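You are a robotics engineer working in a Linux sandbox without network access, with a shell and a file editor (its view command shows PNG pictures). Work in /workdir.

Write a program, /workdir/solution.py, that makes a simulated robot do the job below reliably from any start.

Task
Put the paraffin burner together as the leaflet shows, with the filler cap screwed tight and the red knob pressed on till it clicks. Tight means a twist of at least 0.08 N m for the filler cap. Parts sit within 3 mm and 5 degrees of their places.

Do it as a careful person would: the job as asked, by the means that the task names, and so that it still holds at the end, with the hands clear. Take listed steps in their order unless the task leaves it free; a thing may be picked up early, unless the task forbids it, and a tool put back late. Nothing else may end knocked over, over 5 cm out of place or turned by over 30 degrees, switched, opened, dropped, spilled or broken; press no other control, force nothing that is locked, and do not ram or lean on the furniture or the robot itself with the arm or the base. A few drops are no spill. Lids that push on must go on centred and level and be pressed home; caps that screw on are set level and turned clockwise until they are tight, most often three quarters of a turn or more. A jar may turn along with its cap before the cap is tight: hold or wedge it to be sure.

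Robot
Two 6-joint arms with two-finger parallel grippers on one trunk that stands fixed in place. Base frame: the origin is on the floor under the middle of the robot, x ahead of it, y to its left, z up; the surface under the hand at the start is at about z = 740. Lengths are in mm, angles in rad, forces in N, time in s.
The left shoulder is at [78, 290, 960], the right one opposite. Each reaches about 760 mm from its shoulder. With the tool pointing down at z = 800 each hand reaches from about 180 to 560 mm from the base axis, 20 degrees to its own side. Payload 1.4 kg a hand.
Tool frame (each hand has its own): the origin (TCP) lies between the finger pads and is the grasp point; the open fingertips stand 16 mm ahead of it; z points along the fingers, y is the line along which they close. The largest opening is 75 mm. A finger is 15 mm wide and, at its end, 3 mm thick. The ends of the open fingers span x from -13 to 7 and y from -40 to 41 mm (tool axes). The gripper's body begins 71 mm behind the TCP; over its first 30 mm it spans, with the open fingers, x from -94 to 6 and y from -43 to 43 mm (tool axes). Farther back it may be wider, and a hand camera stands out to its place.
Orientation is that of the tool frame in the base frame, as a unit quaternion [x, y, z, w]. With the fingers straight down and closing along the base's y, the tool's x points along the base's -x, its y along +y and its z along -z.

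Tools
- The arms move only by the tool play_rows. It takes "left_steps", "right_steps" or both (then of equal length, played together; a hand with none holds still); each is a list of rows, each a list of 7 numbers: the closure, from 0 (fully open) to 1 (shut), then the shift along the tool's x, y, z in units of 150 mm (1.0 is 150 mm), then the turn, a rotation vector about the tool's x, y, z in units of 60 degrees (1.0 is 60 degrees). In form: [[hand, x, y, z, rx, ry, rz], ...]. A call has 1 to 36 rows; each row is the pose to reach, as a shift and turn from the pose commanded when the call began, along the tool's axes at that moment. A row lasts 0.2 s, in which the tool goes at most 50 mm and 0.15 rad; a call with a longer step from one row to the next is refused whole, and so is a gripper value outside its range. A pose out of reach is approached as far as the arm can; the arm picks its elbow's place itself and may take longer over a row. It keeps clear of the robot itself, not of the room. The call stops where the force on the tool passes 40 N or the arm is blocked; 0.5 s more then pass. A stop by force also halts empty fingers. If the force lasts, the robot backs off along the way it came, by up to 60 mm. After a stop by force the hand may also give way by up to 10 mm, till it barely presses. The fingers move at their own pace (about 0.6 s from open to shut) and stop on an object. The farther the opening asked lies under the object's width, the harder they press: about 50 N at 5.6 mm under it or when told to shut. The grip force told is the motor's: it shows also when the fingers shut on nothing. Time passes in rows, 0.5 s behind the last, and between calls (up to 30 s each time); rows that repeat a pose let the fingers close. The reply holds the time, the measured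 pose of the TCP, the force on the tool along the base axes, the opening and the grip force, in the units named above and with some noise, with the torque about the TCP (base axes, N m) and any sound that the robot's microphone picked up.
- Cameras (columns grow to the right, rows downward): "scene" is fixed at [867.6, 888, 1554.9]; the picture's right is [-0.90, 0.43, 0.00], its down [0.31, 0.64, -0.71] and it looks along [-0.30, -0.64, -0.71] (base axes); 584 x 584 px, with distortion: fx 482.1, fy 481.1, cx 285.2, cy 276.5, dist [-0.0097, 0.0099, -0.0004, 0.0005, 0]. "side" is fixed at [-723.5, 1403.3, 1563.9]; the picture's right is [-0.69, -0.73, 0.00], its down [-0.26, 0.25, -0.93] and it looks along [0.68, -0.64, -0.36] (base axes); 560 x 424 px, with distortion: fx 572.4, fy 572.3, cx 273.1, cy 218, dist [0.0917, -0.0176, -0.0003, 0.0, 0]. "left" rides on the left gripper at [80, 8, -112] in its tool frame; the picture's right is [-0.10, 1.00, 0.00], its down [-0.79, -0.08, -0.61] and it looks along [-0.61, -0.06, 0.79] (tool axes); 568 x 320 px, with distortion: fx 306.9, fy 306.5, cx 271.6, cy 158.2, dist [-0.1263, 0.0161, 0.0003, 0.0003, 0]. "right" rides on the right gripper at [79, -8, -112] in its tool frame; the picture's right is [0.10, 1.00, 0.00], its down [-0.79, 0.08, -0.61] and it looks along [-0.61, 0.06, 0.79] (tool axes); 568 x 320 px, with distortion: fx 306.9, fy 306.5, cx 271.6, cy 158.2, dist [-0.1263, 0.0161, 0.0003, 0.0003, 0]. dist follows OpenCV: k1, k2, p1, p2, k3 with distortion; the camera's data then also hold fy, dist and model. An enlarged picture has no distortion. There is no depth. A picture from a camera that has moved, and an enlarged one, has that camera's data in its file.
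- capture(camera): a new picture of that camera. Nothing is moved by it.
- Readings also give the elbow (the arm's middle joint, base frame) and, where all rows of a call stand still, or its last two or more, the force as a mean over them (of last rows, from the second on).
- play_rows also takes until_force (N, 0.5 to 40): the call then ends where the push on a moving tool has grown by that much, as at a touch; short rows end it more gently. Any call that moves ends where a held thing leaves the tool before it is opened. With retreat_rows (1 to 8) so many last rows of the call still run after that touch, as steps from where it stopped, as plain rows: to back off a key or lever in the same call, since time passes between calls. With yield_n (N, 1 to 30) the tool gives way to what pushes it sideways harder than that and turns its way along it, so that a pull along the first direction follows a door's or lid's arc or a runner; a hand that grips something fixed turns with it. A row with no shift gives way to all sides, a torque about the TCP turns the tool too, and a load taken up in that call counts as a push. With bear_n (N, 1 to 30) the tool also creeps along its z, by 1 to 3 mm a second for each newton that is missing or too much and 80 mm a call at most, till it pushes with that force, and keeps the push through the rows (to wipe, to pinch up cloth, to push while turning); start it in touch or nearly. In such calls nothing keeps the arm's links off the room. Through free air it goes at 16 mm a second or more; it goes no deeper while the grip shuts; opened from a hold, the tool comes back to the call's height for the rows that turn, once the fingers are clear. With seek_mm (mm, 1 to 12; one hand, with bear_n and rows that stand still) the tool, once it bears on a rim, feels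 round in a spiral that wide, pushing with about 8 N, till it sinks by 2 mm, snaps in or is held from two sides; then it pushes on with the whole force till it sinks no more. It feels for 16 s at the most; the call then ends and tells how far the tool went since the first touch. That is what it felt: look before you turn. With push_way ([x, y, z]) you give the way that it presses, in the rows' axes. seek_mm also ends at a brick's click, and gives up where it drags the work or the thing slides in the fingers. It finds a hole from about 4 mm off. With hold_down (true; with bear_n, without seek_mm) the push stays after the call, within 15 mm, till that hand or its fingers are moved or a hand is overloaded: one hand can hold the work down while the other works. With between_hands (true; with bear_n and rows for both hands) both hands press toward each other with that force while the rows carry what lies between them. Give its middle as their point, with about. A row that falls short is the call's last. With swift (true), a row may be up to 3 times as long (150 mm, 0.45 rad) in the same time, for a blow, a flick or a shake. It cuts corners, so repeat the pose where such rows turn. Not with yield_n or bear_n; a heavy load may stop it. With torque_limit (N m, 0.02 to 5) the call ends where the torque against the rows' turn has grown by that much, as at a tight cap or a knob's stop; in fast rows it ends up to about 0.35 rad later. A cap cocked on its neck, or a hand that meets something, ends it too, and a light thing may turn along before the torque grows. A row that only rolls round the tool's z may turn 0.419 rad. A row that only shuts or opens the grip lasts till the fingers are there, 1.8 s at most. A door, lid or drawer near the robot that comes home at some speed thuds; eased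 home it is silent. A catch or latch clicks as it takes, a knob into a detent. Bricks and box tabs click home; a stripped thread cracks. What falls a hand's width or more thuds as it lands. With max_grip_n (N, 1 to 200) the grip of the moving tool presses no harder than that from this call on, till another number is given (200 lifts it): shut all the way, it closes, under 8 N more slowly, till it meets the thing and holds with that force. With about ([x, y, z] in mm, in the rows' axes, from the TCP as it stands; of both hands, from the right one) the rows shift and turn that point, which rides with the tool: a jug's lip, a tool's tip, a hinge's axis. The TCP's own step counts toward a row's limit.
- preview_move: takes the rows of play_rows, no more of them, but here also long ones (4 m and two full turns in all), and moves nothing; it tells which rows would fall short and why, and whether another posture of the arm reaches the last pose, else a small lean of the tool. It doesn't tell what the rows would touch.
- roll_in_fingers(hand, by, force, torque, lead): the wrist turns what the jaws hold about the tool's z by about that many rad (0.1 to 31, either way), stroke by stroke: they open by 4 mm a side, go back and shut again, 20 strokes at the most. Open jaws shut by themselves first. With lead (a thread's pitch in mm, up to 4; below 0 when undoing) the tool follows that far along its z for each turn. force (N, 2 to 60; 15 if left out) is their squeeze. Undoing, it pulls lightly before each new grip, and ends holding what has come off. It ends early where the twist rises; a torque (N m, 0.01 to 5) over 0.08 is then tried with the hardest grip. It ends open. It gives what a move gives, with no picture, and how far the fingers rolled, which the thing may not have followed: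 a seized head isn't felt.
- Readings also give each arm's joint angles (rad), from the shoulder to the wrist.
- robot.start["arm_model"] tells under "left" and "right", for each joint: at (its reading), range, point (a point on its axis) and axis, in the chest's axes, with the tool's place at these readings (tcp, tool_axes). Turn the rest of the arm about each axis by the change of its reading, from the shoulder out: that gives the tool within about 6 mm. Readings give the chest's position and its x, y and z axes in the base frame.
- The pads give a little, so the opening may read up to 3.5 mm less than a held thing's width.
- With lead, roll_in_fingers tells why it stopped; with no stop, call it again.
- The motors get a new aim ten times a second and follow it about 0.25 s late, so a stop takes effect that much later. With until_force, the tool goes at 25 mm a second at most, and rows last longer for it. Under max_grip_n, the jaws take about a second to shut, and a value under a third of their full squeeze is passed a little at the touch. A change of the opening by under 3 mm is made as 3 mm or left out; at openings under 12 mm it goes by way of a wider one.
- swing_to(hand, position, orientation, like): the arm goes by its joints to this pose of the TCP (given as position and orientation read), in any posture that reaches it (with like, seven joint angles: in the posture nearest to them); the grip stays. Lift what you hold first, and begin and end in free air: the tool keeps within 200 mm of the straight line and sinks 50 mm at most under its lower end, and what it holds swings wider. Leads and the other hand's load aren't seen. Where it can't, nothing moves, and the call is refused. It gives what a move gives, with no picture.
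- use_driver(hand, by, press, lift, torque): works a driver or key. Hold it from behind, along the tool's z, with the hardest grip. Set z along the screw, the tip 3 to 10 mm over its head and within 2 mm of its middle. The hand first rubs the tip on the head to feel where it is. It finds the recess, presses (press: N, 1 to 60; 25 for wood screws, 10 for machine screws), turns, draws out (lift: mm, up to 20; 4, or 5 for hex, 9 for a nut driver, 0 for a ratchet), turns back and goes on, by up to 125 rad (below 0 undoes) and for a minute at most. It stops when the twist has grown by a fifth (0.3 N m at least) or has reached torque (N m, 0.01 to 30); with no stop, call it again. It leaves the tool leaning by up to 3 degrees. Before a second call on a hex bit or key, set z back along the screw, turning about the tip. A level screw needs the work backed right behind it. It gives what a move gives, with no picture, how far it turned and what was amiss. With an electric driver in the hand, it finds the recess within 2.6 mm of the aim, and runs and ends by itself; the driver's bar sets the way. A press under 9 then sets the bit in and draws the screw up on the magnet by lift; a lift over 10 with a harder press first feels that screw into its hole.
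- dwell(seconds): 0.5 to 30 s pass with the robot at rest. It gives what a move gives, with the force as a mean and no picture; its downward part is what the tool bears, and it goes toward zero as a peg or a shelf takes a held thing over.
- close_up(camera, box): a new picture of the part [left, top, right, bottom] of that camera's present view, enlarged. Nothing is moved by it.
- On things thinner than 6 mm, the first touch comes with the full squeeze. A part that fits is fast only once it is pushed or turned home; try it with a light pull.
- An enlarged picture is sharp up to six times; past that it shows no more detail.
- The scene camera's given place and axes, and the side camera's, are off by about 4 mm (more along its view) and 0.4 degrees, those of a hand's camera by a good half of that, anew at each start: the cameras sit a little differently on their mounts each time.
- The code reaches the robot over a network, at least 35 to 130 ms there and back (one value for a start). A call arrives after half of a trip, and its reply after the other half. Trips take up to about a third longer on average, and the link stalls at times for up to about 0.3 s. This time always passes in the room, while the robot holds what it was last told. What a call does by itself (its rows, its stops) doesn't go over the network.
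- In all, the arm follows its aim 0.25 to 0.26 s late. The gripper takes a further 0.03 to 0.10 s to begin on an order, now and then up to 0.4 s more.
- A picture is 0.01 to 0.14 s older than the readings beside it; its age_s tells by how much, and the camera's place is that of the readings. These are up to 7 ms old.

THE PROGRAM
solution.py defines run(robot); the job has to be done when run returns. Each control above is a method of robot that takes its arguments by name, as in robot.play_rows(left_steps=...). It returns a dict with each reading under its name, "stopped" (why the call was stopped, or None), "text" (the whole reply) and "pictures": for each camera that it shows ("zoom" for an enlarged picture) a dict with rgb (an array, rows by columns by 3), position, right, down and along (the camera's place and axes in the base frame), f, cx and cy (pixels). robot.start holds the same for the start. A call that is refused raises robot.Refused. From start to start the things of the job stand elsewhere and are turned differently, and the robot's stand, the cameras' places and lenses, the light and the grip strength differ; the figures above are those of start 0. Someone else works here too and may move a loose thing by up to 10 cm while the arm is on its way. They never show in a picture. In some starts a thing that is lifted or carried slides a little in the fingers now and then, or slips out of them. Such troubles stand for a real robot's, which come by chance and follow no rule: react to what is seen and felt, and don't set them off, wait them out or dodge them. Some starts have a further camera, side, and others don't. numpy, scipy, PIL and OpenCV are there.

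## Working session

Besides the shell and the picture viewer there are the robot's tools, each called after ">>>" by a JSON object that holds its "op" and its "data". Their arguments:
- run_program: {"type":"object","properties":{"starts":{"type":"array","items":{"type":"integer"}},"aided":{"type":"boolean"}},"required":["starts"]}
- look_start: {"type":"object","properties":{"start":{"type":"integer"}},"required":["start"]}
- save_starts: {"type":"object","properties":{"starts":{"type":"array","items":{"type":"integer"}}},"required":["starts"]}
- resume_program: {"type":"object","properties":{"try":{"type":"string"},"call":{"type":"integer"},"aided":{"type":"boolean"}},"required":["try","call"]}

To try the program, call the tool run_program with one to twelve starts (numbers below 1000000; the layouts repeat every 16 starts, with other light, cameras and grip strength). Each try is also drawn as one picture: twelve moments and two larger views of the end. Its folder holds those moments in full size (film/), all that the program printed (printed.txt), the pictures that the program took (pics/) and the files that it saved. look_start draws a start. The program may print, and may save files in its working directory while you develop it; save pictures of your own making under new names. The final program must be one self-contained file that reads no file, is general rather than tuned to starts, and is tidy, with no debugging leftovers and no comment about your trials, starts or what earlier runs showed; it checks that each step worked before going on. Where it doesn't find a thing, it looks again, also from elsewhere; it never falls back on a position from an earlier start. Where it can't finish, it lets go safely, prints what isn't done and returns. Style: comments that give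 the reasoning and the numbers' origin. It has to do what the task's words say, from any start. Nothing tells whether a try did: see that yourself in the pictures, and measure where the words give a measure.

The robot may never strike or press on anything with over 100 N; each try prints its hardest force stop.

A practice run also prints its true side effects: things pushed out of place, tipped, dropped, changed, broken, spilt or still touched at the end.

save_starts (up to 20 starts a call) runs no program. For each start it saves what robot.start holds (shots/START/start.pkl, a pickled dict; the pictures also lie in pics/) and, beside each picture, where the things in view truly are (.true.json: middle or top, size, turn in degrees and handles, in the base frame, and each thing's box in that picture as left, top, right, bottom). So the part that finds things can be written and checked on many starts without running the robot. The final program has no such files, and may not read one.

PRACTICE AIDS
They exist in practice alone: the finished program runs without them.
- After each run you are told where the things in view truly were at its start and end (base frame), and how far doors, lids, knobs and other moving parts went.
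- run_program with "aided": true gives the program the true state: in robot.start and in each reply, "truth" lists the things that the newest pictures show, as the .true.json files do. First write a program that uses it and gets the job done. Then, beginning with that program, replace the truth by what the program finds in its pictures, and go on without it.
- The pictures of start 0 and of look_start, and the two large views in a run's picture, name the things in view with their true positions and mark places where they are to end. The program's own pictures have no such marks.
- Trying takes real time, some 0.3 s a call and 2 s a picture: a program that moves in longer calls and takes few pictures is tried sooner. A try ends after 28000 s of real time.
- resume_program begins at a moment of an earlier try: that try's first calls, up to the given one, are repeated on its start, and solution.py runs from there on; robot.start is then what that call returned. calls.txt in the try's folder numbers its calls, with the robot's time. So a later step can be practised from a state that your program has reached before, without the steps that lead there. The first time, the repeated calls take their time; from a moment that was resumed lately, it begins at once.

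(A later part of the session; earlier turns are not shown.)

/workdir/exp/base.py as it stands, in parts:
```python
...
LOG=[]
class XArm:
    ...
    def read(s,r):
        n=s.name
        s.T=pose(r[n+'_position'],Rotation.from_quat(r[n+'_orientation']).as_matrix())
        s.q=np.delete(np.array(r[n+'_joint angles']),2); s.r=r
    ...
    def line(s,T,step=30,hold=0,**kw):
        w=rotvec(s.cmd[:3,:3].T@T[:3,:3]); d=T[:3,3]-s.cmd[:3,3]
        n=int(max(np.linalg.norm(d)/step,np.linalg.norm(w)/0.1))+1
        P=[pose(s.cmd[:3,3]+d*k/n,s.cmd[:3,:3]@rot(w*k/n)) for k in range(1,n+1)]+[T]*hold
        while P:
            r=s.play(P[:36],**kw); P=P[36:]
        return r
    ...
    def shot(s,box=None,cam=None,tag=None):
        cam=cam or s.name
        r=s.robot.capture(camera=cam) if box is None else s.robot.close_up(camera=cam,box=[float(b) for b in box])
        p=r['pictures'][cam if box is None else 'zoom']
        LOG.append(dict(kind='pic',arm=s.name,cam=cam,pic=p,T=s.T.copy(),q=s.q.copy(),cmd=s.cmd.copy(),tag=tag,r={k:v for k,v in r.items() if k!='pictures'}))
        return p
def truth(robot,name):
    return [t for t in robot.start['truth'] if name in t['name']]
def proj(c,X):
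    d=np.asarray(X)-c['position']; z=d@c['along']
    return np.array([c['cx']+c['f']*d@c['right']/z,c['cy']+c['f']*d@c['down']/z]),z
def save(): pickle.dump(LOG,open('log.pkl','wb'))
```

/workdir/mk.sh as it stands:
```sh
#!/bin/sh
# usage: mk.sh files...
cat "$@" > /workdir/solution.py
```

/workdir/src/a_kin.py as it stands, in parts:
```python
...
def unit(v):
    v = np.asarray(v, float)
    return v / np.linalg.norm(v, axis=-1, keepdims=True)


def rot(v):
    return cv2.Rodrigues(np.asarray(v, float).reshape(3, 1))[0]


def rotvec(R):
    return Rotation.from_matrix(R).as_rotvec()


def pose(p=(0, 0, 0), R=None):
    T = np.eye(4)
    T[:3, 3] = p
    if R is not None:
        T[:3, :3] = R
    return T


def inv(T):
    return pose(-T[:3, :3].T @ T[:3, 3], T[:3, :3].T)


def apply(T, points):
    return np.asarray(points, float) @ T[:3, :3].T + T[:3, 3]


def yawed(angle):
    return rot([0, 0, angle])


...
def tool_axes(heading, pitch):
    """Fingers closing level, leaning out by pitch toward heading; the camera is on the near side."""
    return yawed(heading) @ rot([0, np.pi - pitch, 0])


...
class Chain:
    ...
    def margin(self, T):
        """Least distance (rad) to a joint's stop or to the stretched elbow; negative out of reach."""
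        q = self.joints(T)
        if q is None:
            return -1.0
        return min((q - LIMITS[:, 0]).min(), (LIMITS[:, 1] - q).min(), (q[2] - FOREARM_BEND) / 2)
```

>>> {"op": "run_program", "data": {"starts": [0], "aided": true}}

```text
start 0: the program ran to its end; ended at 44 s after 56 calls; force stops 0; side effects: none; picture: runs/004_start0/film.png
truly, at the start (base frame, mm): paraffin burner tank middle [503.0, 240.0, 791.0], turned -175.0 degrees; burner wick middle [573.0, 100.0, 762.0], turned 11.0 degrees; burner collar middle [400.0, -119.0, 758.0], turned 132.0 degrees; narrow flame tube middle [581.0, -155.0, 773.0], turned 54.0 degrees; wide flame tube middle [327.0, 272.0, 780.0], turned 156.0 degrees; burner jacket middle [669.0, -188.0, 780.0], turned 52.0 degrees; flame spreader middle [482.0, -100.0, 754.0], turned 180.0 degrees; burner leg middle [346.0, -232.0, 819.0], turned -83.0 degrees; burner leg middle [352.0, -282.0, 819.0], turned -83.0 degrees; burner leg middle [358.0, -331.0, 819.0], turned -83.0 degrees; pot stand middle [608.0, 523.0, 753.0], turned 64.0 degrees; filler cap middle [439.0, 0.0, 749.0], turned -118.0 degrees; wick knob middle [341.0, 196.0, 749.0], turned -36.0 degrees; leg holder middle [352.0, -282.0, 756.0], turned -83.0 degrees
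truly, at the end (base frame, mm): paraffin burner tank middle [503.0, 240.0, 791.0], turned -175.0 degrees; burner wick middle [573.0, 100.0, 762.0], turned 11.0 degrees; burner collar middle [400.0, -119.0, 758.0], turned 132.0 degrees; narrow flame tube middle [581.0, -155.0, 773.0], turned 54.0 degrees; wide flame tube middle [327.0, 272.0, 780.0], turned 156.0 degrees; burner jacket middle [669.0, -188.0, 780.0], turned 52.0 degrees; flame spreader middle [482.0, -100.0, 754.0], turned 180.0 degrees; burner leg middle [346.0, -232.0, 819.0], turned -83.0 degrees; burner leg middle [352.0, -282.0, 819.0], turned -83.0 degrees; burner leg middle [358.0, -331.0, 819.0], turned -83.0 degrees; pot stand middle [608.0, 523.0, 753.0], turned 64.0 degrees; filler cap middle [439.0, 0.0, 749.0], turned -118.0 degrees; wick knob middle [341.0, 196.0, 749.0], turned -36.0 degrees; leg holder middle [352.0, -282.0, 756.0], turned -83.0 degrees; burner leaflet middle [766.0, 127.0, 873.0], turned -78.0 degrees
5] [ 2.  2.  3. -1.  7.  3.] [3.5, -0.8, -0.8]
step 1 [ 0.  -1.5  0. ] [ 0.  -1.5  0.2] [0.28 0.09 0.14] [ 2.  2.  4. -1.  7.  2.] [5.3, -0.2, 0.5]
step 1 [ 0. -3.  0.] [-0.2 -1.9 -0.1] [0.29 0.22 0.14] [-0.  1.  5. -1.  5. -2.] [1.2, 0.0, -0.5]
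step 1 [ 0.  -4.5  0. ] [-0.2 -2.4 -0.2] [0.31 0.22 0.03] [-4.  0.  6. -2.  4. -3.] [0.9, 0.5, -0.6]
step 1 [ 0. -6.  0.] [-0.2 -3.2 -0.4] [0.31 0.22 0.03] [-5. -0.  7. -2.  2. -6.] [-0.9, 0.5, -0.2]
step 1 [ 0.  -7.5  0. ] [-0.6 -5.6 -0.2] [0.2  0.23 0.  ] [-4. -1.  8. -2.  1. -6.] [1.2, 0.6, -0.1]
step 1 [ 0. -9.  0.] [-0.7 -7.2 -0.3] [ 0.09  0.35 -0.02] [-3. -2.  9. -3. -1. -4.] [0.6, 0.6, -0.7]
step 1 [  0.  -10.5   0. ] [-1.  -9.2 -0.4] [ 0.09  0.35 -0.02] [-2. -0. 10. -3. -0. -4.] [-3.2, 0.6, -1.6]
step 1 [  0. -12.   0.] [ -0.8 -11.4   0.1] [-0.11  0.22 -0.19] [-2. -3.  9. -3. -2. -3.] [0.3, 0.2, -0.4]
step 2 [0.  0.  1.5] [-0.2  0.1  0.3] [ 0.01  0.35 -0.16] [-2. -2. 13. -7. -4. -3.] [-1.5, -0.4, -0.6]
step 2 [0. 0. 3.] [-0.6  0.3  0.7] [ 0.01  0.35 -0.16] [-2. -0. 15. -9. -4. -3.] [-1.0, -0.5, -0.5]
step 2 [0.  0.  4.5] [ 0.5 -0.2  3. ] [-0.11  0.22 -0.19] [-2.  1. 12. -9. -4. -3.] [-0.5, -0.6, -0.7]
step 2 [0. 0. 6.] [0.5 0.3 3.5] [ 0.01  0.35 -0.16] [ -2.   2.  12. -11.  -4.  -3.] [-0.9, -0.2, -0.7]
step 2 [0.  0.  7.5] [0.5 0.2 4.9] [ 0.01  0.35 -0.16] [ -2.   3.  11. -10.  -4.  -3.] [0.3, 0.8, -0.3]
step 2 [0. 0. 9.] [0.4 0.2 6.4] [ 0.01  0.46 -0.16] [-2.  5.  8. -6. -4. -3.] [-0.8, 0.4, -0.8]
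step 2 [ 0.   0.  10.5] [-0.4  0.1  7.2] [ 0.01  0.46 -0.16] [-2.  3. 13. -9. -4. -3.] [0.5, 0.6, -0.1]
step 2 [ 0.  0. 12.] [-0.8  0.2  8.3] [ 0.01  0.46 -0.16] [ -2.   2.  17. -10.  -4.  -3.] [0.7, 0.4, -0.1]
step 2 [ 0.   0.  -1.5] [0.3 0.  0.2] [ 0.01  0.46 -0.16] [-2.  1. 13. -7. -4. -3.] [1.1, -0.1, 0.4]
step 2 [ 0.  0. -3.] [0.7 0.1 0. ] [ 0.01  0.46 -0.16] [-4. -0.  8. -3. -4. -3.] [-2.6, 0.1, -1.1]
step 2 [ 0.   0.  -4.5] [ 1.2 -0.1 -0.2] [-0.    0.22 -0.16] [-2. -2.  6. -1. -4. -3.] [0.0, 0.9, -0.3]
step 2 [ 0.  0. -6.] [ 1.2  0.4 -1.2] [-0.    0.22 -0.16] [-2. -3.  7. -0. -4. -3.] [1.0, 0.4, 0.3]
step 2 [ 0.   0.  -7.5] [ 1.9 -0.3 -1.2] [-0.15  0.   -0.07] [-2. -4.  3. -1. -4. -3.] [-0.6, 0.3, 0.6]
step 2 [ 0.  0. -9.] [ 2.2  0.  -2. ] [-0.14 -0.11 -0.18] [-2. -5.  3. -0. -4. -3.] [1.4, 0.0, 0.9]
step 2 [  0.    0.  -10.5] [ 1.1 -0.2 -4.8] [-0.14 -0.11 -0.18] [-2. -7. 10. -5. -4. -3.] [1.1, 0.1, 0.5]
step 2 [  0.   0. -12.] [ 1.3 -0.1 -5.5] [-0.14 -0.11 -0.18] [-2. -8.  9. -3. -4. -3.] [0.1, 0.5, 0.3]
```

```bash
cd /workdir; head -c 6500 runs/004_start0/printed.txt
```

```text
fk [-0.08  0.32 -0.18] [-0.  0. -0.  0. -0. -0.]
time: 1.0
left_position: [300.5, 145.8, 980.5]
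left_orientation: [0.0, 1.0, -0.004, 0.0]
left_contact_force: [-0.1, 0.8, -0.3]
left_mean force: [-0.14, 0.0, 0.01]
left_moment: [-0.02, 0.02, 0.02]
left_width: 75.1
left_grasp_force: 0.1
left_joint angles: [0.494, 0.192, 0.0, 1.613, 1.333, 1.566, 0.494]
left_elbow: [122.0, 267.1, 1219.1]
right_position: [307.6, -119.7, 980.7]
right_orientation: [-0.002, 1.0, -0.004, -0.01]
right_contact_force: [0.2, 0.6, -0.4]
right_mean force: [0.08, -0.12, 0.09]
right_moment: [-0.02, 0.01, -0.01]
right_width: 75.1
right_grasp_force: 0.1
right_joint angles: [0.552, 0.291, 0.0, 1.491, 1.381, 1.567, 0.548]
right_elbow: [142.0, -250.1, 1212.9]
left joints allow a turn about the tool's z of: [2.618, -1.571]
chest position: [-0.1, -0.0, 959.9]
chest axes: [[1.0, 0.0, 0.0], [0.0, 1.0, 0.0], [0.0, 0.0, 1.0]]
[] [ 0.    0.2   0.   -0.    0.    0.11]
[0.13 0.47 1.57 0.66 1.57 0.  ]
time: 3.1
left_position: [501.3, 240.1, 960.1]
left_orientation: [0.065, 0.974, -0.01, 0.215]
left_contact_force: [-4.2, 1.2, -0.9]
left_moment: [-0.02, 0.02, 0.05]
left_width: 75.1
left_grasp_force: 0.1
left_joint angles: [0.138, 0.44, 0.0, 1.381, 0.888, 1.581, 0.002]
left_elbow: [191.1, 281.9, 1199.1]
right_position: [307.6, -119.7, 980.7]
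right_orientation: [-0.002, 1.0, -0.004, -0.01]
right_contact_force: [0.3, -0.2, -0.2]
right_moment: [0.01, 0.02, -0.01]
right_width: 75.1
right_grasp_force: 0.0
right_joint angles: [0.552, 0.291, 0.0, 1.491, 1.381, 1.567, 0.548]
right_elbow: [142.0, -250.1, 1212.9]
left joints allow a turn about the tool's z of: [2.094, -2.094]
chest position: [-0.1, -0.0, 959.9]
chest axes: [[1.0, 0.0, 0.0], [0.0, 1.0, 0.0], [0.0, 0.0, 1.0]] [-1.7   0.1   0.1   0.5   0.07  0.18]
[ 0.9  -0.8   4.    0.25 -0.61  0.03] [ 0.   -0.01 -0.   -0.    0.01  0.  ] [ 0.1   0.55 -0.17]
left hand would fall short: row 2 (row 2: the arm is stretched; short by 123.0 mm and 0.0 rad; no clear posture reaches the last pose from here)
hold [ 0.8  -0.1   4.3   0.23 -0.61  0.14]
hold [ 0.8  -0.1   4.3   0.23 -0.61  0.14]
hold [ 0.8  -0.1   4.3   0.23 -0.61  0.14]
taken dict_keys(['stopped', 'text', 'taken', 'truth', 'pictures'])
step 0 [1.5 0.  0. ] [ 0.   0.3 -2.4] [ 0.25 -0.36  0.14] [ 2. -9.  8. -4.  7.  2.] [0.0, 0.0, 0.9]
step 0 [3. 0. 0.] [ 1.3  0.1 -3.6] [ 0.36 -0.26  0.17] [ 2. -7.  9. -5.  8.  3.] [-1.7, 0.5, -0.5]
step 0 [4.5 0.  0. ] [ 3.2  0.  -3.1] [ 0.35 -0.5   0.16] [ 3. -9. 11. -8.  8.  3.] [-1.0, -0.3, 0.2]
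step 0 [6. 0. 0.] [ 4.  -0.1 -3. ] [ 0.35 -0.5   0.16] [  3. -12.  13. -10.   8.   4.] [-1.8, -0.8, 0.4]
step 0 [7.5 0.  0. ] [ 5.3 -0.1 -2.7] [ 0.35 -0.5   0.16] [  4. -13.  15. -11.   8.   4.] [-2.0, 0.0, 0.3]
step 0 [9. 0. 0.] [ 7.6  0.4 -3.7] [ 0.32 -0.5   0.27] [  2.  -9.  11. -11.   8.   5.] [-1.3, -0.1, -1.0]
step 0 [10.5  0.   0. ] [ 8.8  0.4 -3.5] [ 0.32 -0.5   0.27] [  3. -11.  13. -11.   9.   5.] [-2.2, 0.1, -0.2]
step 0 [12.  0.  0.] [10.3  0.1 -4.1] [ 0.32 -0.5   0.27] [  3. -12.  19. -15.   9.   5.] [-1.9, -0.5, -0.3]
step 0 [-1.5  0.   0. ] [0.  0.3 0.6] [ 0.32 -0.5   0.27] [  2.  -8.  10. -11.   9.   3.] [3.1, -0.7, 0.0]
step 0 [-3.  0.  0.] [-0.3  0.   0.3] [ 0.32 -0.5   0.27] [ 2. -0.  1. -8.  8.  5.] [0.7, 0.5, 0.7]
step 0 [-4.5  0.   0. ] [-2.9  0.6 -2. ] [ 0.36 -0.03  0.27] [ 1.  4.  1. -6.  8.  2.] [2.8, -0.2, 0.6]
step 0 [-6.  0.  0.] [-5.   0.7 -2.4] [0.36 0.1  0.28] [ 1.  4.  1. -3.  8.  4.] [0.6, -0.4, 0.8]
step 0 [-7.5  0.   0. ] [-7.8  0.5 -3. ] [0.37 0.22 0.28] [ 1.  3.  5. -3.  8.  3.] [2.0, -0.1, -0.4]
step 0 [-9.  0.  0.] [-8.7  0.7 -2.8] [0.37 0.22 0.28] [0. 6. 2. 0. 8. 3.] [4.1, 0.1, 0.0]
step 0 [-10.5   0.    0. ] [-10.    0.7  -2.4] [0.4  0.21 0.17] [-0.  4.  2. -1.  7.  2.] [0.3, 0.5, 0.6]
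step 0 [-12.   0.   0.] [-11.4   1.1  -1.9] [0.4  0.21 0.17] [-1.  4. -1.  2.  7.  2.] [1.4, 0.9, -0.3]
step 1 [0.  1.5 0. ] [-0.6  0.8 -0.6] [0.38 0.33 0.28] [2. 5. 1. 1. 9. 3.] [0.9, -0.4, 0.0]
step 1 [0. 3. 0.] [-0.4  1.7 -0.8] [0.27 0.34 0.25] [ 4.  5. -0.  1.  8.  4.] [1.5, -1.3, 0.3]
step 1 [0.  4.5 0. ] [-0.3  3.2 -0.7] [0.35 0.33 0.39] [ 3.  6. -1.  2.  8.  7.] [1.3, -1.1, 0.2]
step 1 [0. 6. 0.] [ 0.2  4.4 -0.6] [0.35 0.33 0.39] [ 4.  7. -2.  2.  9.  6.] [1.0, -1.0, 0.2]
step 1 [0.  7.5 0. ] [-1.   6.1 -0.1] [0.24 0.23 0.36] [ 3.  0.  4.  0. 10.  6.] [1.9, -1.3, 0.9]
step 1 [0. 9. 0.] [-0.8  7.8 -0.2] [0.24 0.23 0.36] [4. 1. 3. 1. 7. 5.] [1.7, -0.5, 0.2]
step 1 [ 0.  10.5  0. ] [-0.8  9.4 -0.4] [0.24 0.23 0.36] [2. 4. 2. 1. 7. 6.] [1.4, -0.9, 1.0]
step 1 [ 0. 12.  0.] [-0.6 11.1 -0.2] [0.26 0.22 0.25] [ 2.  2.  3. -1.  7.  3.] [3.5, -0.8, -0.8]
step 1 [ 0.  -1.5  0. ] [ 0.  -1.5  0.2] [0.28 0.09 0.14] [ 2.  2.  4. -1.  7.  2.] [5.3, -0.2, 0.5]
step 1 [ 0. -3.  0.] [-0.2 -1.9 -0.1] [0.29 0.22 0.14] [-0.  1.  5. -1.  5. -2.] [1.2, 0.0, -0.5]
step 1 [ 0.  -4.5  0. ] [-0.2 -2.4 -0.2] [0.31 0.22 0.03] [-4.  0.  6. -2.  4. -3.] [0.9, 0.5, -0.6]
step 1 [ 0. -6.  0.] [-0.2 -3.2 -0.4] [0.31 0.22 0.03] [-5. -0.  7. -2.  2. -6.] [-0.9, 0.5, -0.2]
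step 1 [ 0.  -7.5  0. ] [-0.6 -5.6 -0.2] [0.2  0.23 0.  ] [-4. -1.  8. -2.  1. -6.] [1.2, 0.6, -0.1]
step 1 [ 0. -9.  0.] [-0.7 -7.2 -0.3] [ 0.09  0.35 -0.02] [-3. -2.  9. -3. -1. -4.] [0.6, 0.6, -0.7]
step 1 [  0.  -10.5   0. ] [-1.  -9.2 -0.4] [ 0.09  0.35 -0.02] [-2. -0. 10. -3. -0. -4.] [-3.2, 0.6, -1.6]
step 1 [  0. -12.   0.] [ -0.8 -11.4   0.1] [-0.11  0.22 -0.19] [-2. -3.  9. -3. -2. -3.] [0.3, 0.2, -0.4]
step 2 [0.  0.  1.5] [-0.2  0.1  0.3] [ 0.01  0.35 -0.16] [-2. -2. 13. -7. -4. -3.] [-1.5, -0.4, -0.6]
step 2 [0. 0. 3.] [-0.6  0.3  0.7] [ 0.01  0.35 -0.16] [-2. -0. 15. -9. -4. -3.] [-1.0, -0.5, -0.5]
step 2 [0.  0.  4.5] [ 0.5 -0.2  3. ] [-0.11  0.22 -0.19] [-2.  1. 12. -9. -4. -3.] [-0.5, -0.6, -0.7]
step 2 [0. 0. 6.] [0.5 0.3 3.5] [ 0.01  0.35 -0.16] [ -2.   2.  12. -11.  -4.  -3.] [-0.9, -0.2, -0.7]
step 2 [0.  0.  7.5] [0.5 0.2 4.9] [ 0.01  0.35 -0.16] [ -2.   3.  11. -10.  -4.  -3.] [0.3, 0.8, -0.3]
step 2 [0. 0. 9.] [0.4 0.2 6.4] [ 0.01  0.46 -0.16] [-2.  5.  8. -6. -4. -3.] [-0.8, 0.4, -0.8]
step 2 [ 0.   0.  10.5] [-0.4  0.1  7.2] [ 0.01  0.46 -0.16] [-2.  3. 13. -9. -4. -3.] [0.5, 0.6, -0.1]
step 2 [ 0.  0. 12.] [-0.8  0.2  8.3] [ 0.01  0.46 -0.16] [ -2.   2.  17. -10.  -4.  -3.] [0.7, 0.4, -0.1]
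step 2 [ 0.   0.  -1.5] [0.3 0.  0.2] [ 0.01  0.46 -0.16] [-2.  1. 13. -7. -4. -3.] [1.1, -0.1, 0.4]
step 2 [ 0.  0. -3.] [0.7 0.1 0. ] [ 0.01  0.46 -0.16] [-4. -0.  8. -3. -4. -3.] [-2.6, 0.1, -1.1]
step 2 [ 0.   0.  -4.5] [ 1.2 -0.1 
```

```bash
cd /workdir; cat > exp/e2.py <<'E'
CAM={'left':np.array([79.,8.4,-112.5]),'right':np.array([80.3,-7.1,-111.3])}
def view_pose(target,h,pitch,dist,off=np.radians(24)):
    R=tool_axes(h,pitch)
    d=R@np.array([-np.sin(off),0,np.cos(off)])
    return pose(np.array(target)-dist*d-R@np.array([80,0,-112.]),R)
def run(robot):
    L=XArm(robot,'left'); L.cmd=pose(L.T[:3,3],tool_axes(0,0))
    t=truth(robot,'tank')[0]; tank=np.array(t['centre']); LOG.append(dict(kind='truth',t=robot.start['truth']))
    c=robot.start['pictures']['scene']
    h0=np.arctan2(tank[1]-300,tank[0]-60)
    rng=np.random.default_rng(1)
    n=0
    L.line(pose(L.cmd[:3,3]+[-60,150,0],L.cmd[:3,:3]))
    uv,z=proj(c,tank); hh=110*c['f']/z
    L.shot([uv[0]-hh,uv[1]-hh,uv[0]+hh,uv[1]+hh],'scene',tag='tank')
    while n<24:
        T=view_pose(tank+[0,0,15],h0+rng.uniform(-1.0,1.0),np.radians(rng.uniform(-10,40)),rng.uniform(200,330))
        if L.chain.margin(T)<0.1 or T[2,3]<900 or apply(T,[80,0,-112])[2]<900: continue
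        n+=1
        L.line(T)
        p=dict(position=apply(T,CAM['left']),right=T[:3,:3]@[-.1,1,0],down=T[:3,:3]@[-.79,-.08,-.61],along=T[:3,:3]@[-.61,-.06,.79],f=307,cx=272,cy=158)
        uv,z=proj(p,tank+[0,0,5]); hh=min(110*307/z,155)
        v0=max(0,uv[1]-hh*.8); v1=min(320,v0+1.6*hh); w=(v1-v0)*568/320/2
        u0=np.clip(uv[0]-w,0,568-2*w)
        L.shot([u0,v0,u0+2*w,v1],tag='tank')
        if n%6==0:
            # small steps to see play
            for d in ([0,8,0],[0,-16,0],[8,8,0],[-16,0,0],[8,0,12],[0,0,-24]):
                L.line(pose(L.cmd[:3,3]+d,L.cmd[:3,:3])); L.shot([u0,v0,u0+2*w,v1],tag='tank')
    save()
E
./mk.sh src/a_kin.py exp/base.py exp/e2.py
```

```text
(no output)
```

>>> {"op": "run_program", "data": {"starts": [0,7], "aided": true}}

```text
start 0: the program ran to its end; ended at 78 s after 98 calls; force stops 0; side effects: none; picture: runs/005_start0/film.png
truly, at the start (base frame, mm): paraffin burner tank middle [503.0, 240.0, 791.0], turned -175.0 degrees; burner wick middle [573.0, 100.0, 762.0], turned 11.0 degrees; burner collar middle [400.0, -119.0, 758.0], turned 132.0 degrees; narrow flame tube middle [581.0, -155.0, 773.0], turned 54.0 degrees; wide flame tube middle [327.0, 272.0, 780.0], turned 156.0 degrees; burner jacket middle [669.0, -188.0, 780.0], turned 52.0 degrees; flame spreader middle [482.0, -100.0, 754.0], turned 180.0 degrees; burner leg middle [346.0, -232.0, 819.0], turned -83.0 degrees; burner leg middle [352.0, -282.0, 819.0], turned -83.0 degrees; burner leg middle [358.0, -331.0, 819.0], turned -83.0 degrees; pot stand middle [608.0, 523.0, 753.0], turned 64.0 degrees; filler cap middle [439.0, 0.0, 749.0], turned -118.0 degrees; wick knob middle [341.0, 196.0, 749.0], turned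 -36.0 degrees; leg holder middle [352.0, -282.0, 756.0], turned -83.0 degrees
truly, at the end (base frame, mm): paraffin burner tank middle [532.0, 284.0, 791.0], turned -172.0 degrees; burner wick middle [573.0, 100.0, 762.0], turned 11.0 degrees; burner collar middle [400.0, -119.0, 758.0], turned 132.0 degrees; narrow flame tube middle [581.0, -155.0, 773.0], turned 54.0 degrees; wide flame tube middle [327.0, 272.0, 780.0], turned 156.0 degrees; burner jacket middle [669.0, -188.0, 780.0], turned 52.0 degrees; flame spreader middle [482.0, -100.0, 754.0], turned 180.0 degrees; burner leg middle [346.0, -232.0, 819.0], turned -83.0 degrees; burner leg middle [352.0, -282.0, 819.0], turned -83.0 degrees; burner leg middle [358.0, -331.0, 819.0], turned -83.0 degrees; pot stand middle [608.0, 523.0, 753.0], turned 64.0 degrees; filler cap middle [439.0, 0.0, 749.0], turned -118.0 degrees; wick knob middle [341.0, 196.0, 749.0], turned -36.0 degrees; leg holder middle [352.0, -282.0, 756.0], turned -83.0 degrees; burner leaflet middle [766.0, 127.0, 873.0], turned -78.0 degrees

start 7: the program ran to its end; ended at 82 s after 98 calls; force stops 0; side effects: none; picture: runs/005_start7/film.png
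truly, at the start (base frame, mm): paraffin burner tank middle [571.0, 139.0, 791.0], turned -3.0 degrees; burner wick middle [667.0, -34.0, 762.0], turned 138.0 degrees; burner collar middle [573.0, -77.0, 758.0], turned 69.0 degrees; narrow flame tube middle [628.0, -198.0, 773.0], turned -48.0 degrees; wide flame tube middle [553.0, 301.0, 780.0], turned 158.0 degrees; burner jacket middle [424.0, -386.0, 780.0], turned -134.0 degrees; flame spreader middle [444.0, -78.0, 754.0], turned 30.0 degrees; burner leg middle [457.0, -176.0, 819.0], turned -112.0 degrees; burner leg middle [438.0, -222.0, 819.0], turned -112.0 degrees; burner leg middle [420.0, -269.0, 819.0], turned -112.0 degrees; pot stand middle [482.0, 492.0, 753.0], turned -137.0 degrees; filler cap middle [406.0, 11.0, 749.0], turned -140.0 degrees; wick knob middle [442.0, 277.0, 749.0], turned -11.0 degrees; leg holder middle [438.0, -222.0, 756.0], turned -112.0 degrees
truly, at the end (base frame, mm): paraffin burner tank middle [571.0, 139.0, 791.0], turned -3.0 degrees; burner wick middle [667.0, -34.0, 762.0], turned 138.0 degrees; burner collar middle [573.0, -77.0, 758.0], turned 69.0 degrees; narrow flame tube middle [628.0, -198.0, 773.0], turned -48.0 degrees; wide flame tube middle [553.0, 301.0, 780.0], turned 158.0 degrees; burner jacket middle [424.0, -386.0, 780.0], turned -134.0 degrees; flame spreader middle [444.0, -78.0, 754.0], turned 30.0 degrees; burner leg middle [457.0, -176.0, 819.0], turned -112.0 degrees; burner leg middle [438.0, -222.0, 819.0], turned -112.0 degrees; burner leg middle [420.0, -269.0, 819.0], turned -112.0 degrees; pot stand middle [482.0, 492.0, 753.0], turned -137.0 degrees; filler cap middle [406.0, 11.0, 749.0], turned -140.0 degrees; wick knob middle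 [442.0, 277.0, 749.0], turned -11.0 degrees; leg holder middle [438.0, -222.0, 756.0], turned -112.0 degrees; burner leaflet middle [850.0, 151.0, 873.0], turned -84.0 degrees
```

```bash
cd /workdir; python3 -c "
import cv2,numpy as np,pickle
L=pickle.load(open('runs/005_start0/log.pkl','rb'))
P=[l for l in L if l['kind']=='pic']
print([(i,[t['centre'][:2] for t in l['r']['truth'] if 'tank' in t['name']]) for i,l in enumerate(P)][:12])
print([(l['r']['time'],l['r']['left_position'],l['r']['left_contact_force']) for l in L if l['kind']=='move'][:6])
ims=[cv2.resize(P[i]['pic']['rgb'][:,:,::-1],(568,320)) for i in [1,2,3,4,5,6,13,14,15]]
cv2.imwrite('v/a.png',(255*(np.vstack([np.hstack(ims[i:i+3]) for i in (0,3,6)])/255.)**.7).astype(np.uint8))
"
```

```text
[(0, [[503.0, 240.0]]), (1, [[503.0, 240.0]]), (2, [[503.0, 240.0]]), (3, [[503.0, 240.0]]), (4, [[503.0, 240.0]]), (5, [[503.0, 240.0]]), (6, [[503.0, 240.0]]), (7, [[503.0, 240.0]]), (8, [[503.0, 240.0]]), (9, [[503.0, 240.0]]), (10, [[503.0, 240.0]]), (11, [[503.0, 240.0]])]
[(1.8, [242.5, 296.2, 978.9], [1.0, -0.4, 1.6]), (4.2, [477.8, 214.2, 923.9], [-7.0, 2.6, -1.5]), (5.4, [456.3, 212.2, 931.6], [-1.9, 1.1, -0.7]), (9.4, [460.0, 317.3, 911.2], [-1.4, -0.9, 0.0]), (11.2, [465.1, 273.8, 962.8], [-6.4, 1.3, -2.6]), (12.4, [420.5, 293.9, 972.3], [4.6, -0.9, 1.9])]
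```

View /workdir/v/a.png

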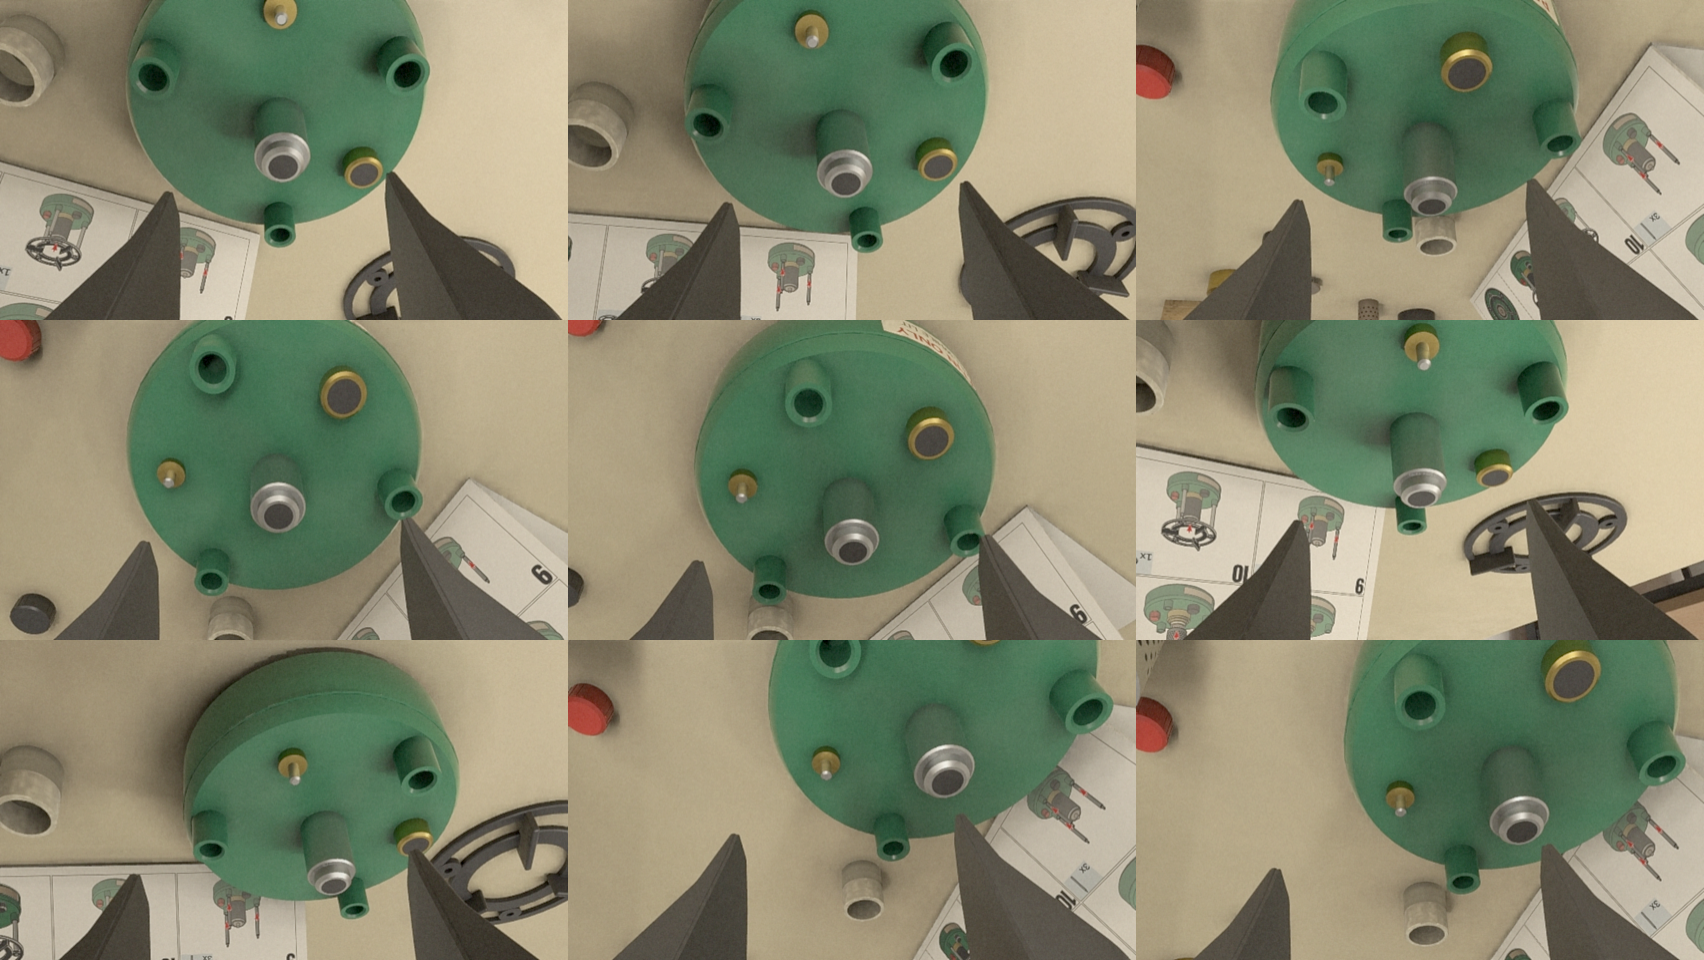

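```bash
cd /workdir; cat > src/b_vis.py <<'E'


# ---------------------------------------------------------------- shapes

class Shape:
    """A rigid set of turned bodies and straight edges, with just enough to predict its edges in a picture."""

    def __init__(self, rings=(), circles=(), walls=(), lines=()):
        self.rings = np.reshape(rings, (-1, 6))       # x, y, inner r, outer r, z0, z1: what hides things
        self.circles = np.reshape(circles, (-1, 4))   # x, y, z, r: creases that show as edges
        self.walls = np.reshape(walls, (-1, 5))       # x, y, r, z0, z1: cylinders that show an outline
        self.lines = np.reshape(lines, (-1, 6))       # both ends of a straight crease

    def __add__(self, other):
        return Shape(*(np.vstack([getattr(self, k), getattr(other, k)]) for k in ("rings", "circles", "walls", "lines")))

    def at(self, x=0.0, y=0.0, z=0.0):
        return Shape(self.rings + [x, y, 0, 0, z, z], self.circles + [x, y, z, 0],
                     self.walls + [x, y, 0, z, z], self.lines + [x, y, z, x, y, z])

    def hides(self, points, eye, shrink=0.25):
        """Which points lie behind one of the rings, seen from eye."""
        if not len(self.rings):
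            return np.zeros(len(points), bool)
        x, y, inner, outer, z0, z1 = self.rings.T[:, :, None]
        d = eye - points
        dz = np.where(np.abs(d[:, 2]) < 1e-6, 1e-6, d[:, 2])
        ta, tb = (z0 + shrink - points[:, 2]) / dz, (z1 - shrink - points[:, 2]) / dz
        t0, t1 = np.maximum(np.minimum(ta, tb), 0), np.minimum(np.maximum(ta, tb), 1)
        px, py = points[:, 0] - x, points[:, 1] - y

        def radius(t):
            return np.hypot(px + t * d[:, 0], py + t * d[:, 1])
        nearest = np.clip(-(px * d[:, 0] + py * d[:, 1]) / (d[:, 0] ** 2 + d[:, 1] ** 2 + 1e-9), t0, t1)
        farthest = np.maximum(radius(t0), radius(t1))
        return ((t1 > t0) & (radius(nearest) < outer - shrink) & (farthest > inner + shrink)).any(0)

    def samples(self, eye, spacing):
        """Points along all edges, their tangents and the number of the edge that each is on."""
        out = []
        for x, y, z, r in self.circles:
            n = int(np.clip(6.3 * r / spacing, 12, 120))
            a = (np.arange(n) + 0.5) * 2 * np.pi / n
            c, s = np.cos(a), np.sin(a)
            out.append((np.c_[x + r * c, y + r * s, np.full(n, z)], np.c_[-s, c, 0 * a]))
        straight = list(self.lines)
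        for x, y, r, z0, z1 in self.walls:
            toward, half = np.arctan2(eye[1] - y, eye[0] - x), np.arccos(min(r / np.hypot(eye[0] - x, eye[1] - y), 1))
            for a in (toward - half, toward + half):
                straight.append([x + r * np.cos(a), y + r * np.sin(a), z0, x + r * np.cos(a), y + r * np.sin(a), z1])
        for line in np.reshape(straight, (-1, 2, 3)):
            n = int(np.linalg.norm(line[1] - line[0]) / spacing) + 1
            t = (np.arange(n)[:, None] + 0.5) / n
            out.append((line[0] + t * (line[1] - line[0]), np.tile(unit(line[1] - line[0]), (n, 1))))
        edge = np.concatenate([np.full(len(p), i) for i, (p, _) in enumerate(out)])
        return np.vstack([p for p, _ in out]), np.vstack([t for _, t in out]), edge


def turned(levels, creases):
    """A turned body from its levels (z, bore radius, outer radius), foot first, and its creases (z, r)."""
    rings, walls = [], []
    for (z0, in0, out0), (z1, in1, out1) in zip(levels, levels[1:]):
        if z1 > z0:
            n = 1 if (in0, out0) == (in1, out1) else int(np.ceil((z1 - z0) / 2))
            for k in range(n):
                t = np.array([k, k + 1]) / n
                bore = max(in0 + t * (in1 - in0))
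                rings.append([0, 0, bore or -1, min(out0 + t * (out1 - out0)), *(z0 + t * (z1 - z0))])
            if out0 == out1 and z1 - z0 > 3:
                walls.append([0, 0, out0, z0 + 0.5, z1 - 0.5])
    return Shape(rings, [(0, 0, z, r) for z, r in creases], walls)


# ---------------------------------------------------------------- pictures

class View:
    """One picture with its camera; T is the camera's pose in the frame that things are sought in."""

    def __init__(self, picture, frame=np.eye(4)):
        axes = np.c_[picture["right"], picture["down"], picture["along"]]
        self.T = inv(frame) @ pose(picture["position"], Rotation.from_matrix(axes).as_matrix())
        self.f = np.array([picture["f"], picture.get("fy", picture["f"])])
        self.c = np.array([picture["cx"], picture["cy"]])
        self.rgb = np.ascontiguousarray(picture["rgb"])
        if "dist" in picture:
            K = np.array([[self.f[0], 0, self.c[0]], [0, self.f[1], self.c[1]], [0, 0, 1]])
            self.rgb = cv2.undistort(self.rgb, K, np.asarray(picture["dist"], float))
        self.size = np.array(self.rgb.shape[1::-1])
        self.free = np.ones(self.rgb.shape[:2], np.uint8)
        self.hiders = []
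        self._slopes = {}

    def project(self, points):
        """Pixels and depths of points given in the frame."""
        p = (np.asarray(points, float) - self.T[:3, 3]) @ self.T[:3, :3]
        return p[..., :2] / np.maximum(p[..., 2:], 1.0) * self.f + self.c, p[..., 2]

    def ray(self, uv):
        xy = (np.asarray(uv, float) - self.c) / self.f
        return unit(np.concatenate([xy, np.ones_like(xy[..., :1])], -1)) @ self.T[:3, :3].T

    def at_height(self, uv, z):
        d = self.ray(uv)
        return self.T[:3, 3] + d * ((z - self.T[2, 3]) / d[..., 2:])

    def sees(self, uv, border=2):
        ok = ((uv >= border) & (uv <= self.size - 1 - border)).all(-1)
        ij = np.clip(np.round(uv).astype(int), 0, self.size - 1)
        return ok & (self.free[ij[..., 1], ij[..., 0]] > 0)

    def block(self, points, grow=0):
        """Leave out the part of the picture that a convex body covers."""
        hull = cv2.convexHull(np.clip(self.project(points)[0], -2e4, 2e4).astype(np.int32))
        cv2.fillConvexPoly(self.free, hull, 0)
        if grow >= 1:
            cv2.polylines(self.free, [hull], True, 0, int(2 * grow))

    def slopes(self, blur):
        """Colour gradients, of the logarithm so that dim and bright light give the same contrast."""
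        if blur not in self._slopes:
            image = cv2.GaussianBlur(np.log(self.rgb.astype(np.float32) + 30), (0, 0), blur)
            self._slopes[blur] = [cv2.Sobel(image, cv2.CV_32F, *d, scale=blur * 2.5 / 8) for d in ((1, 0), (0, 1))]
        return self._slopes[blur]

    def edges(self, shape, T, spacing):
        """Visible edge points of a shape at T: in the shape's frame, in pixels, their normals and edge numbers."""
        eye = apply(inv(T), self.T[:3, 3])
        points, tangents, edge = shape.samples(eye, spacing)
        uv, depth = self.project(apply(T, points))
        keep = self.sees(uv) & (depth > 20)
        keep[keep] = ~shape.hides(points[keep], eye)
        for other, P in self.hiders:
            keep[keep] = ~other.hides(apply(inv(P) @ T, points[keep]), apply(inv(P), self.T[:3, 3]), -1.0)
        points, uv = points[keep], uv[keep]
        along = self.project(apply(T, points + 0.1 * tangents[keep]))[0] - uv
        return points, uv, unit(along[:, ::-1] * [1, -1] + 1e-12), edge[keep]

    def contrast(self, uv, normal, offsets, blur):
        """Strength (0 to 1) of edges that lie across each normal, at the given offsets along it."""
        grid = (uv[:, None] + offsets[None, :, None] * normal[:, None]).astype(np.float32)
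        gx, gy = (cv2.remap(g, grid, None, cv2.INTER_CUBIC) for g in self.slopes(blur))
        nx, ny = normal.T[:, :, None, None]
        across, along = np.linalg.norm(gx * nx + gy * ny, axis=2), np.linalg.norm(gx * ny - gy * nx, axis=2)
        return across * self.sees(grid, 1), along


def saturate(step):
    """A step of 0.08 in log brightness is several times the grain and counts half."""
    return step ** 2 / (step ** 2 + 0.08 ** 2)


def find_edges(view, uv, normal, reach):
    """Offset of the nearest clear edge along each normal, within reach pixels, and its weight."""
    blur = 1.0 if reach < 6 else 1.5 if reach < 14 else 2.5
    step = blur / 2
    offsets = np.arange(-int(reach / step) - 1, int(reach / step) + 2) * step
    across, along = view.contrast(uv, normal, offsets, blur)
    left, mid, right = across[:, :-2], across[:, 1:-1], across[:, 2:]
    weight = saturate(np.maximum(mid - 1.5 * along[:, 1:-1], 0)) * ((mid >= left) & (mid > right) & (left * right > 0))
    best = np.argmax(weight * np.exp(-2 * (offsets[1:-1] / reach) ** 2), 1)
    left, mid, right, weight = (a[np.arange(len(uv)), best] for a in (left, mid, right, weight))
    return offsets[1:-1][best] + step * 0.5 * (left - right) / np.minimum(left - 2 * mid + right, -1e-9), weight


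def moved(T, twist):
    """T after a shift and a turn, both along its own axes."""
    return T @ pose(twist[:3], rot(twist[3:]))


def twist_between(A, B):
    D = inv(A) @ B
    return np.r_[D[:3, 3], rotvec(D[:3, :3])]


def spread(shift, tilt, spin):
    """Covariance of a pose from its doubts: in mm, and in degrees about level axes and about its own z."""
    return np.diag(np.r_[np.broadcast_to(shift, 3), np.radians([tilt, tilt, spin])] ** 2)


class Fit:
    def __init__(self, T, support=0.0, count=0, cov=None):
        self.T, self.support, self.count, self.cov = T, support, count, cov


def refine(views, shape, T, expected, cov, reaches=(2.5, 1.5, 1.0, 0.6, 0.4, 0.4), spacing=2.0):
    """Pull the shape's edges onto the picture's, within a shrinking reach (mm); expected and cov are the prior."""
    prior = np.linalg.inv(cov)
    for reach in reaches:
        found = []
        for view in views:
            points, uv, normal, _ = view.edges(shape, T, spacing)
            if len(points):
                depth = view.project(apply(T, points))[1]
                pixels = max(reach * view.f[0] / np.median(depth), 2.0)
                offset, weight = find_edges(view, uv, normal, pixels)
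                found.append((view, points, uv + offset[:, None] * normal, normal, weight, pixels))
        if not found:
            return Fit(T)
        for _ in range(3):
            H, g, hits = prior.copy(), prior @ twist_between(T, expected), []
            for view, points, target, normal, weight, pixels in found:
                uv, depth = view.project(apply(T, points))
                miss = ((target - uv) * normal).sum(1)
                n = normal * view.f / depth[:, None]
                pull = np.c_[n, -(n * (uv - view.c) / view.f).sum(1)] @ view.T[:3, :3].T @ T[:3, :3]
                J = np.c_[pull, np.cross(points, pull)]
                hits.append(weight / (1 + (miss / (0.4 * pixels)) ** 2) ** 2)
                w = hits[-1] / pixels ** 2
                H += J.T @ (J * w[:, None])
                g += J.T @ (w * miss)
            T = moved(T, np.linalg.solve(H, g))
    hits = np.concatenate(hits)
    return Fit(T, float(hits.mean()), len(hits), np.linalg.inv(H))


def edge_maps(view, shrink):
    """Edge strength in eight directions, at a reduced size and spread by a pixel."""
    key = ("maps", shrink)
    if key not in view._slopes:
        image = cv2.resize(np.log(view.rgb.astype(np.float32) + 30), None, fx=1 / shrink, fy=1 / shrink,
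                           interpolation=cv2.INTER_AREA)
        gx, gy = (cv2.Sobel(image, cv2.CV_32F, *d, scale=0.25) for d in ((1, 0), (0, 1)))
        free = cv2.resize(view.free, image.shape[1::-1], interpolation=cv2.INTER_NEAREST)
        maps = []
        for a in np.arange(8) * np.pi / 8:
            across, along = (np.linalg.norm(gx * np.cos(b) + gy * np.sin(b), axis=2) for b in (a, a + np.pi / 2))
            maps.append(cv2.GaussianBlur(saturate(np.maximum(across - 1.5 * along, 0)) * free, (0, 0), 0.8))
        view._slopes[key] = np.array(maps)
    return view._slopes[key]


def slide(view, shape, T, reach, grain, keep=3):
    """Best places for the shape's edges when slid over the picture by up to reach mm, on a grid of grain mm."""
    points, uv, normal, _ = view.edges(shape, T, 2.5 * grain)
    if len(points) < 8:
        return []
    middle = apply(T, points.mean(0))
    centre, depth = view.project(middle)
    shrink = max(1, int(round(grain * view.f[0] / depth)))
    r = int(reach * view.f[0] / depth / shrink) + 1
    maps = np.pad(edge_maps(view, shrink), ((0, 0), (r, r + 1), (r, r + 1)))
    bins = np.round(np.arctan2(normal[:, 1], normal[:, 0]) * 8 / np.pi).astype(int) % 8
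    score = np.zeros((2 * r + 1, 2 * r + 1), np.float32)
    for (u, v), k in zip(((uv + 0.5) / shrink).astype(int), bins):
        score += maps[k, v:v + 2 * r + 1, u:u + 2 * r + 1]
    out = []
    for _ in range(keep):
        v, u = np.unravel_index(np.argmax(score), score.shape)
        out.append((score[v, u] / len(points), view.ray(centre), view.ray(centre + shrink * np.array([u - r, v - r])), middle))
        score[max(v - 2, 0):v + 3, max(u - 2, 0):u + 3] = 0
    return out
E
cat > dev.py <<'E'
import pickle, glob, json, time, sys
def load(*files):
    src=''.join(open('/workdir/src/'+f).read() for f in files)
    exec(compile(src,'lib','exec'),globals())
load('a_kin.py','b_vis.py')
np.set_printoptions(precision=2,suppress=True,linewidth=200)
def draw(view,items,scale=1,gamma=.7,crop=None):
    im=(255*(view.rgb[:,:,::-1]/255.)**gamma).astype(np.uint8)
    im=cv2.resize(im,None,fx=scale,fy=scale,interpolation=cv2.INTER_CUBIC)
    al=[]
    for it in items:
        shape,T=it[:2]; col=it[2] if len(it)>2 else (255,0,255)
        uv=view.edges(shape,T,2.0)[1]; al.append(uv)
        for u,v in (uv+.5)*scale-.5: cv2.circle(im,(int(round(u*4)),int(round(v*4))),3,col,-1,cv2.LINE_AA,2)
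    if crop and len(np.vstack(al)):
        a=np.vstack(al)*scale; c=(a.min(0)+a.max(0))/2; h=(a.max(0)-a.min(0)).max()*.56
        s=crop/2/h
        im=cv2.warpAffine(im,np.array([[s,0,crop/2-c[0]*s],[0,s,crop/2-c[1]*s]]),(crop,crop),flags=cv2.INTER_AREA)
    return im
def grid(ims,n,name='a'):
    h=max(i.shape[0] for i in ims); w=max(i.shape[1] for i in ims)
    ims=[np.pad(i,((0,h-i.shape[0]),(0,w-i.shape[1]),(0,0))) for i in ims]
    while len(ims)%n: ims.append(ims[0]*0)
    cv2.imwrite(f'/workdir/v/{name}.png',np.vstack([np.hstack(ims[i:i+n]) for i in range(0,len(ims),n)]))
def pics(run): return [l for l in pickle.load(open(f'/workdir/runs/{run}/log.pkl','rb')) if l['kind']=='pic']
def tpose(t): return pose([t['centre'][0],t['centre'][1],t['foot_top_z'][0]],yawed(np.radians(t['yaw'])))
E
cat > /tmp/t.py <<'E'
exec(open('/workdir/dev.py').read())
o=pickle.load(open('runs/003_start8/z.pkl','rb'))
_,t,z=o[0]; v=View(z); T=tpose(t)
top=v.at_height(np.array([393,152])/1.4,843); print(top)
for n,uv,h in [('s1',(110,228),78),('s2',(535,97),78),('s3',(537,373),78),('neck',(632,263),68),('spin',(281,137),72)]:
    p=T[:3,:3].T@(v.at_height(np.array(uv)/1.4,740+h)-top); print(n,p,np.hypot(*p[:2]),np.degrees(np.arctan2(p[1],p[0])))
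_,t,z=o[10]; v=View(z); T=tpose(t)
P={n:v.at_height((np.array(uv)-[817.6,0])/1.4,740+h) for n,uv,h in [('e1',(1219,159),7),('e2',(966,459),7),('e3',(1442,451),7),('f1o',(932,187),26),('f1i',(1100,260),26),('f2o',(1496,180),26),('f2i',(1324,256),26),('f3i',(1200,412),26),('f3o',(1193,578),26),('ro',(1548,360),6),('ri',(1508,360),6),('r2o',(1441,360),6),('r2i',(1374,360),6)]}
c=(P['e1']+P['e2']+P['e3'])/3
for n,p in P.items():
    p=T[:3,:3].T@(p-c); print(n,p,np.hypot(*p[:2]),np.degrees(np.arctan2(p[1],p[0])))
E
python3 /tmp/t.py
```

```text
[540.45  68.   843.  ]
s1 [  1.77  76.36 -25.  ] 76.37995233384535 88.67078007254581
s2 [ 66.91 -38.52 -25.  ] 77.20491054926585 -29.927804593795006
s3 [-67.2  -37.64 -25.  ] 77.02355301573515 -150.7438829183556
neck [ -1.27 -63.96 -35.  ] 63.97655997316621 -91.13997585447636
spin [ 56.21  31.96 -31.  ] 64.65882219285474 29.619137809957575
e1 [-65.68 -38.27   0.  ] 76.02048888003348 -149.77089688665828
e2 [ 65.41 -37.71   0.  ] 75.50291532230737 -29.965593718396704
e3 [ 0.27 75.99  0.  ] 75.98586677684315 89.79410358861963
f1o [ -0.76 -94.05  19.  ] 94.05539113528116 -90.46404313623317
f1i [  0.05 -35.53  19.  ] 35.528955525226834 -89.91533143637642
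f2o [-81.07  47.62  19.  ] 94.01906802340629 149.5692583938034
f2i [-31.62  19.43  19.  ] 37.10779492541088 148.4315115368514
f3i [34.23 19.74 19.  ] 39.51517244083876 29.96537962652761
f3o [83.32 48.81 19.  ] 96.56631420886582 30.36098679698254
ro [-43.73  85.2   -1.  ] 95.76973659024871 117.16726790678997
ri [-38.33  75.28  -1.  ] 84.47587269891856 116.98128834087547
r2o [-29.28  58.66  -1.  ] 65.5615599690874 116.52623433713666
r2i [-20.23  42.04  -1.  ] 46.654731388778266 115.70226615953969
```

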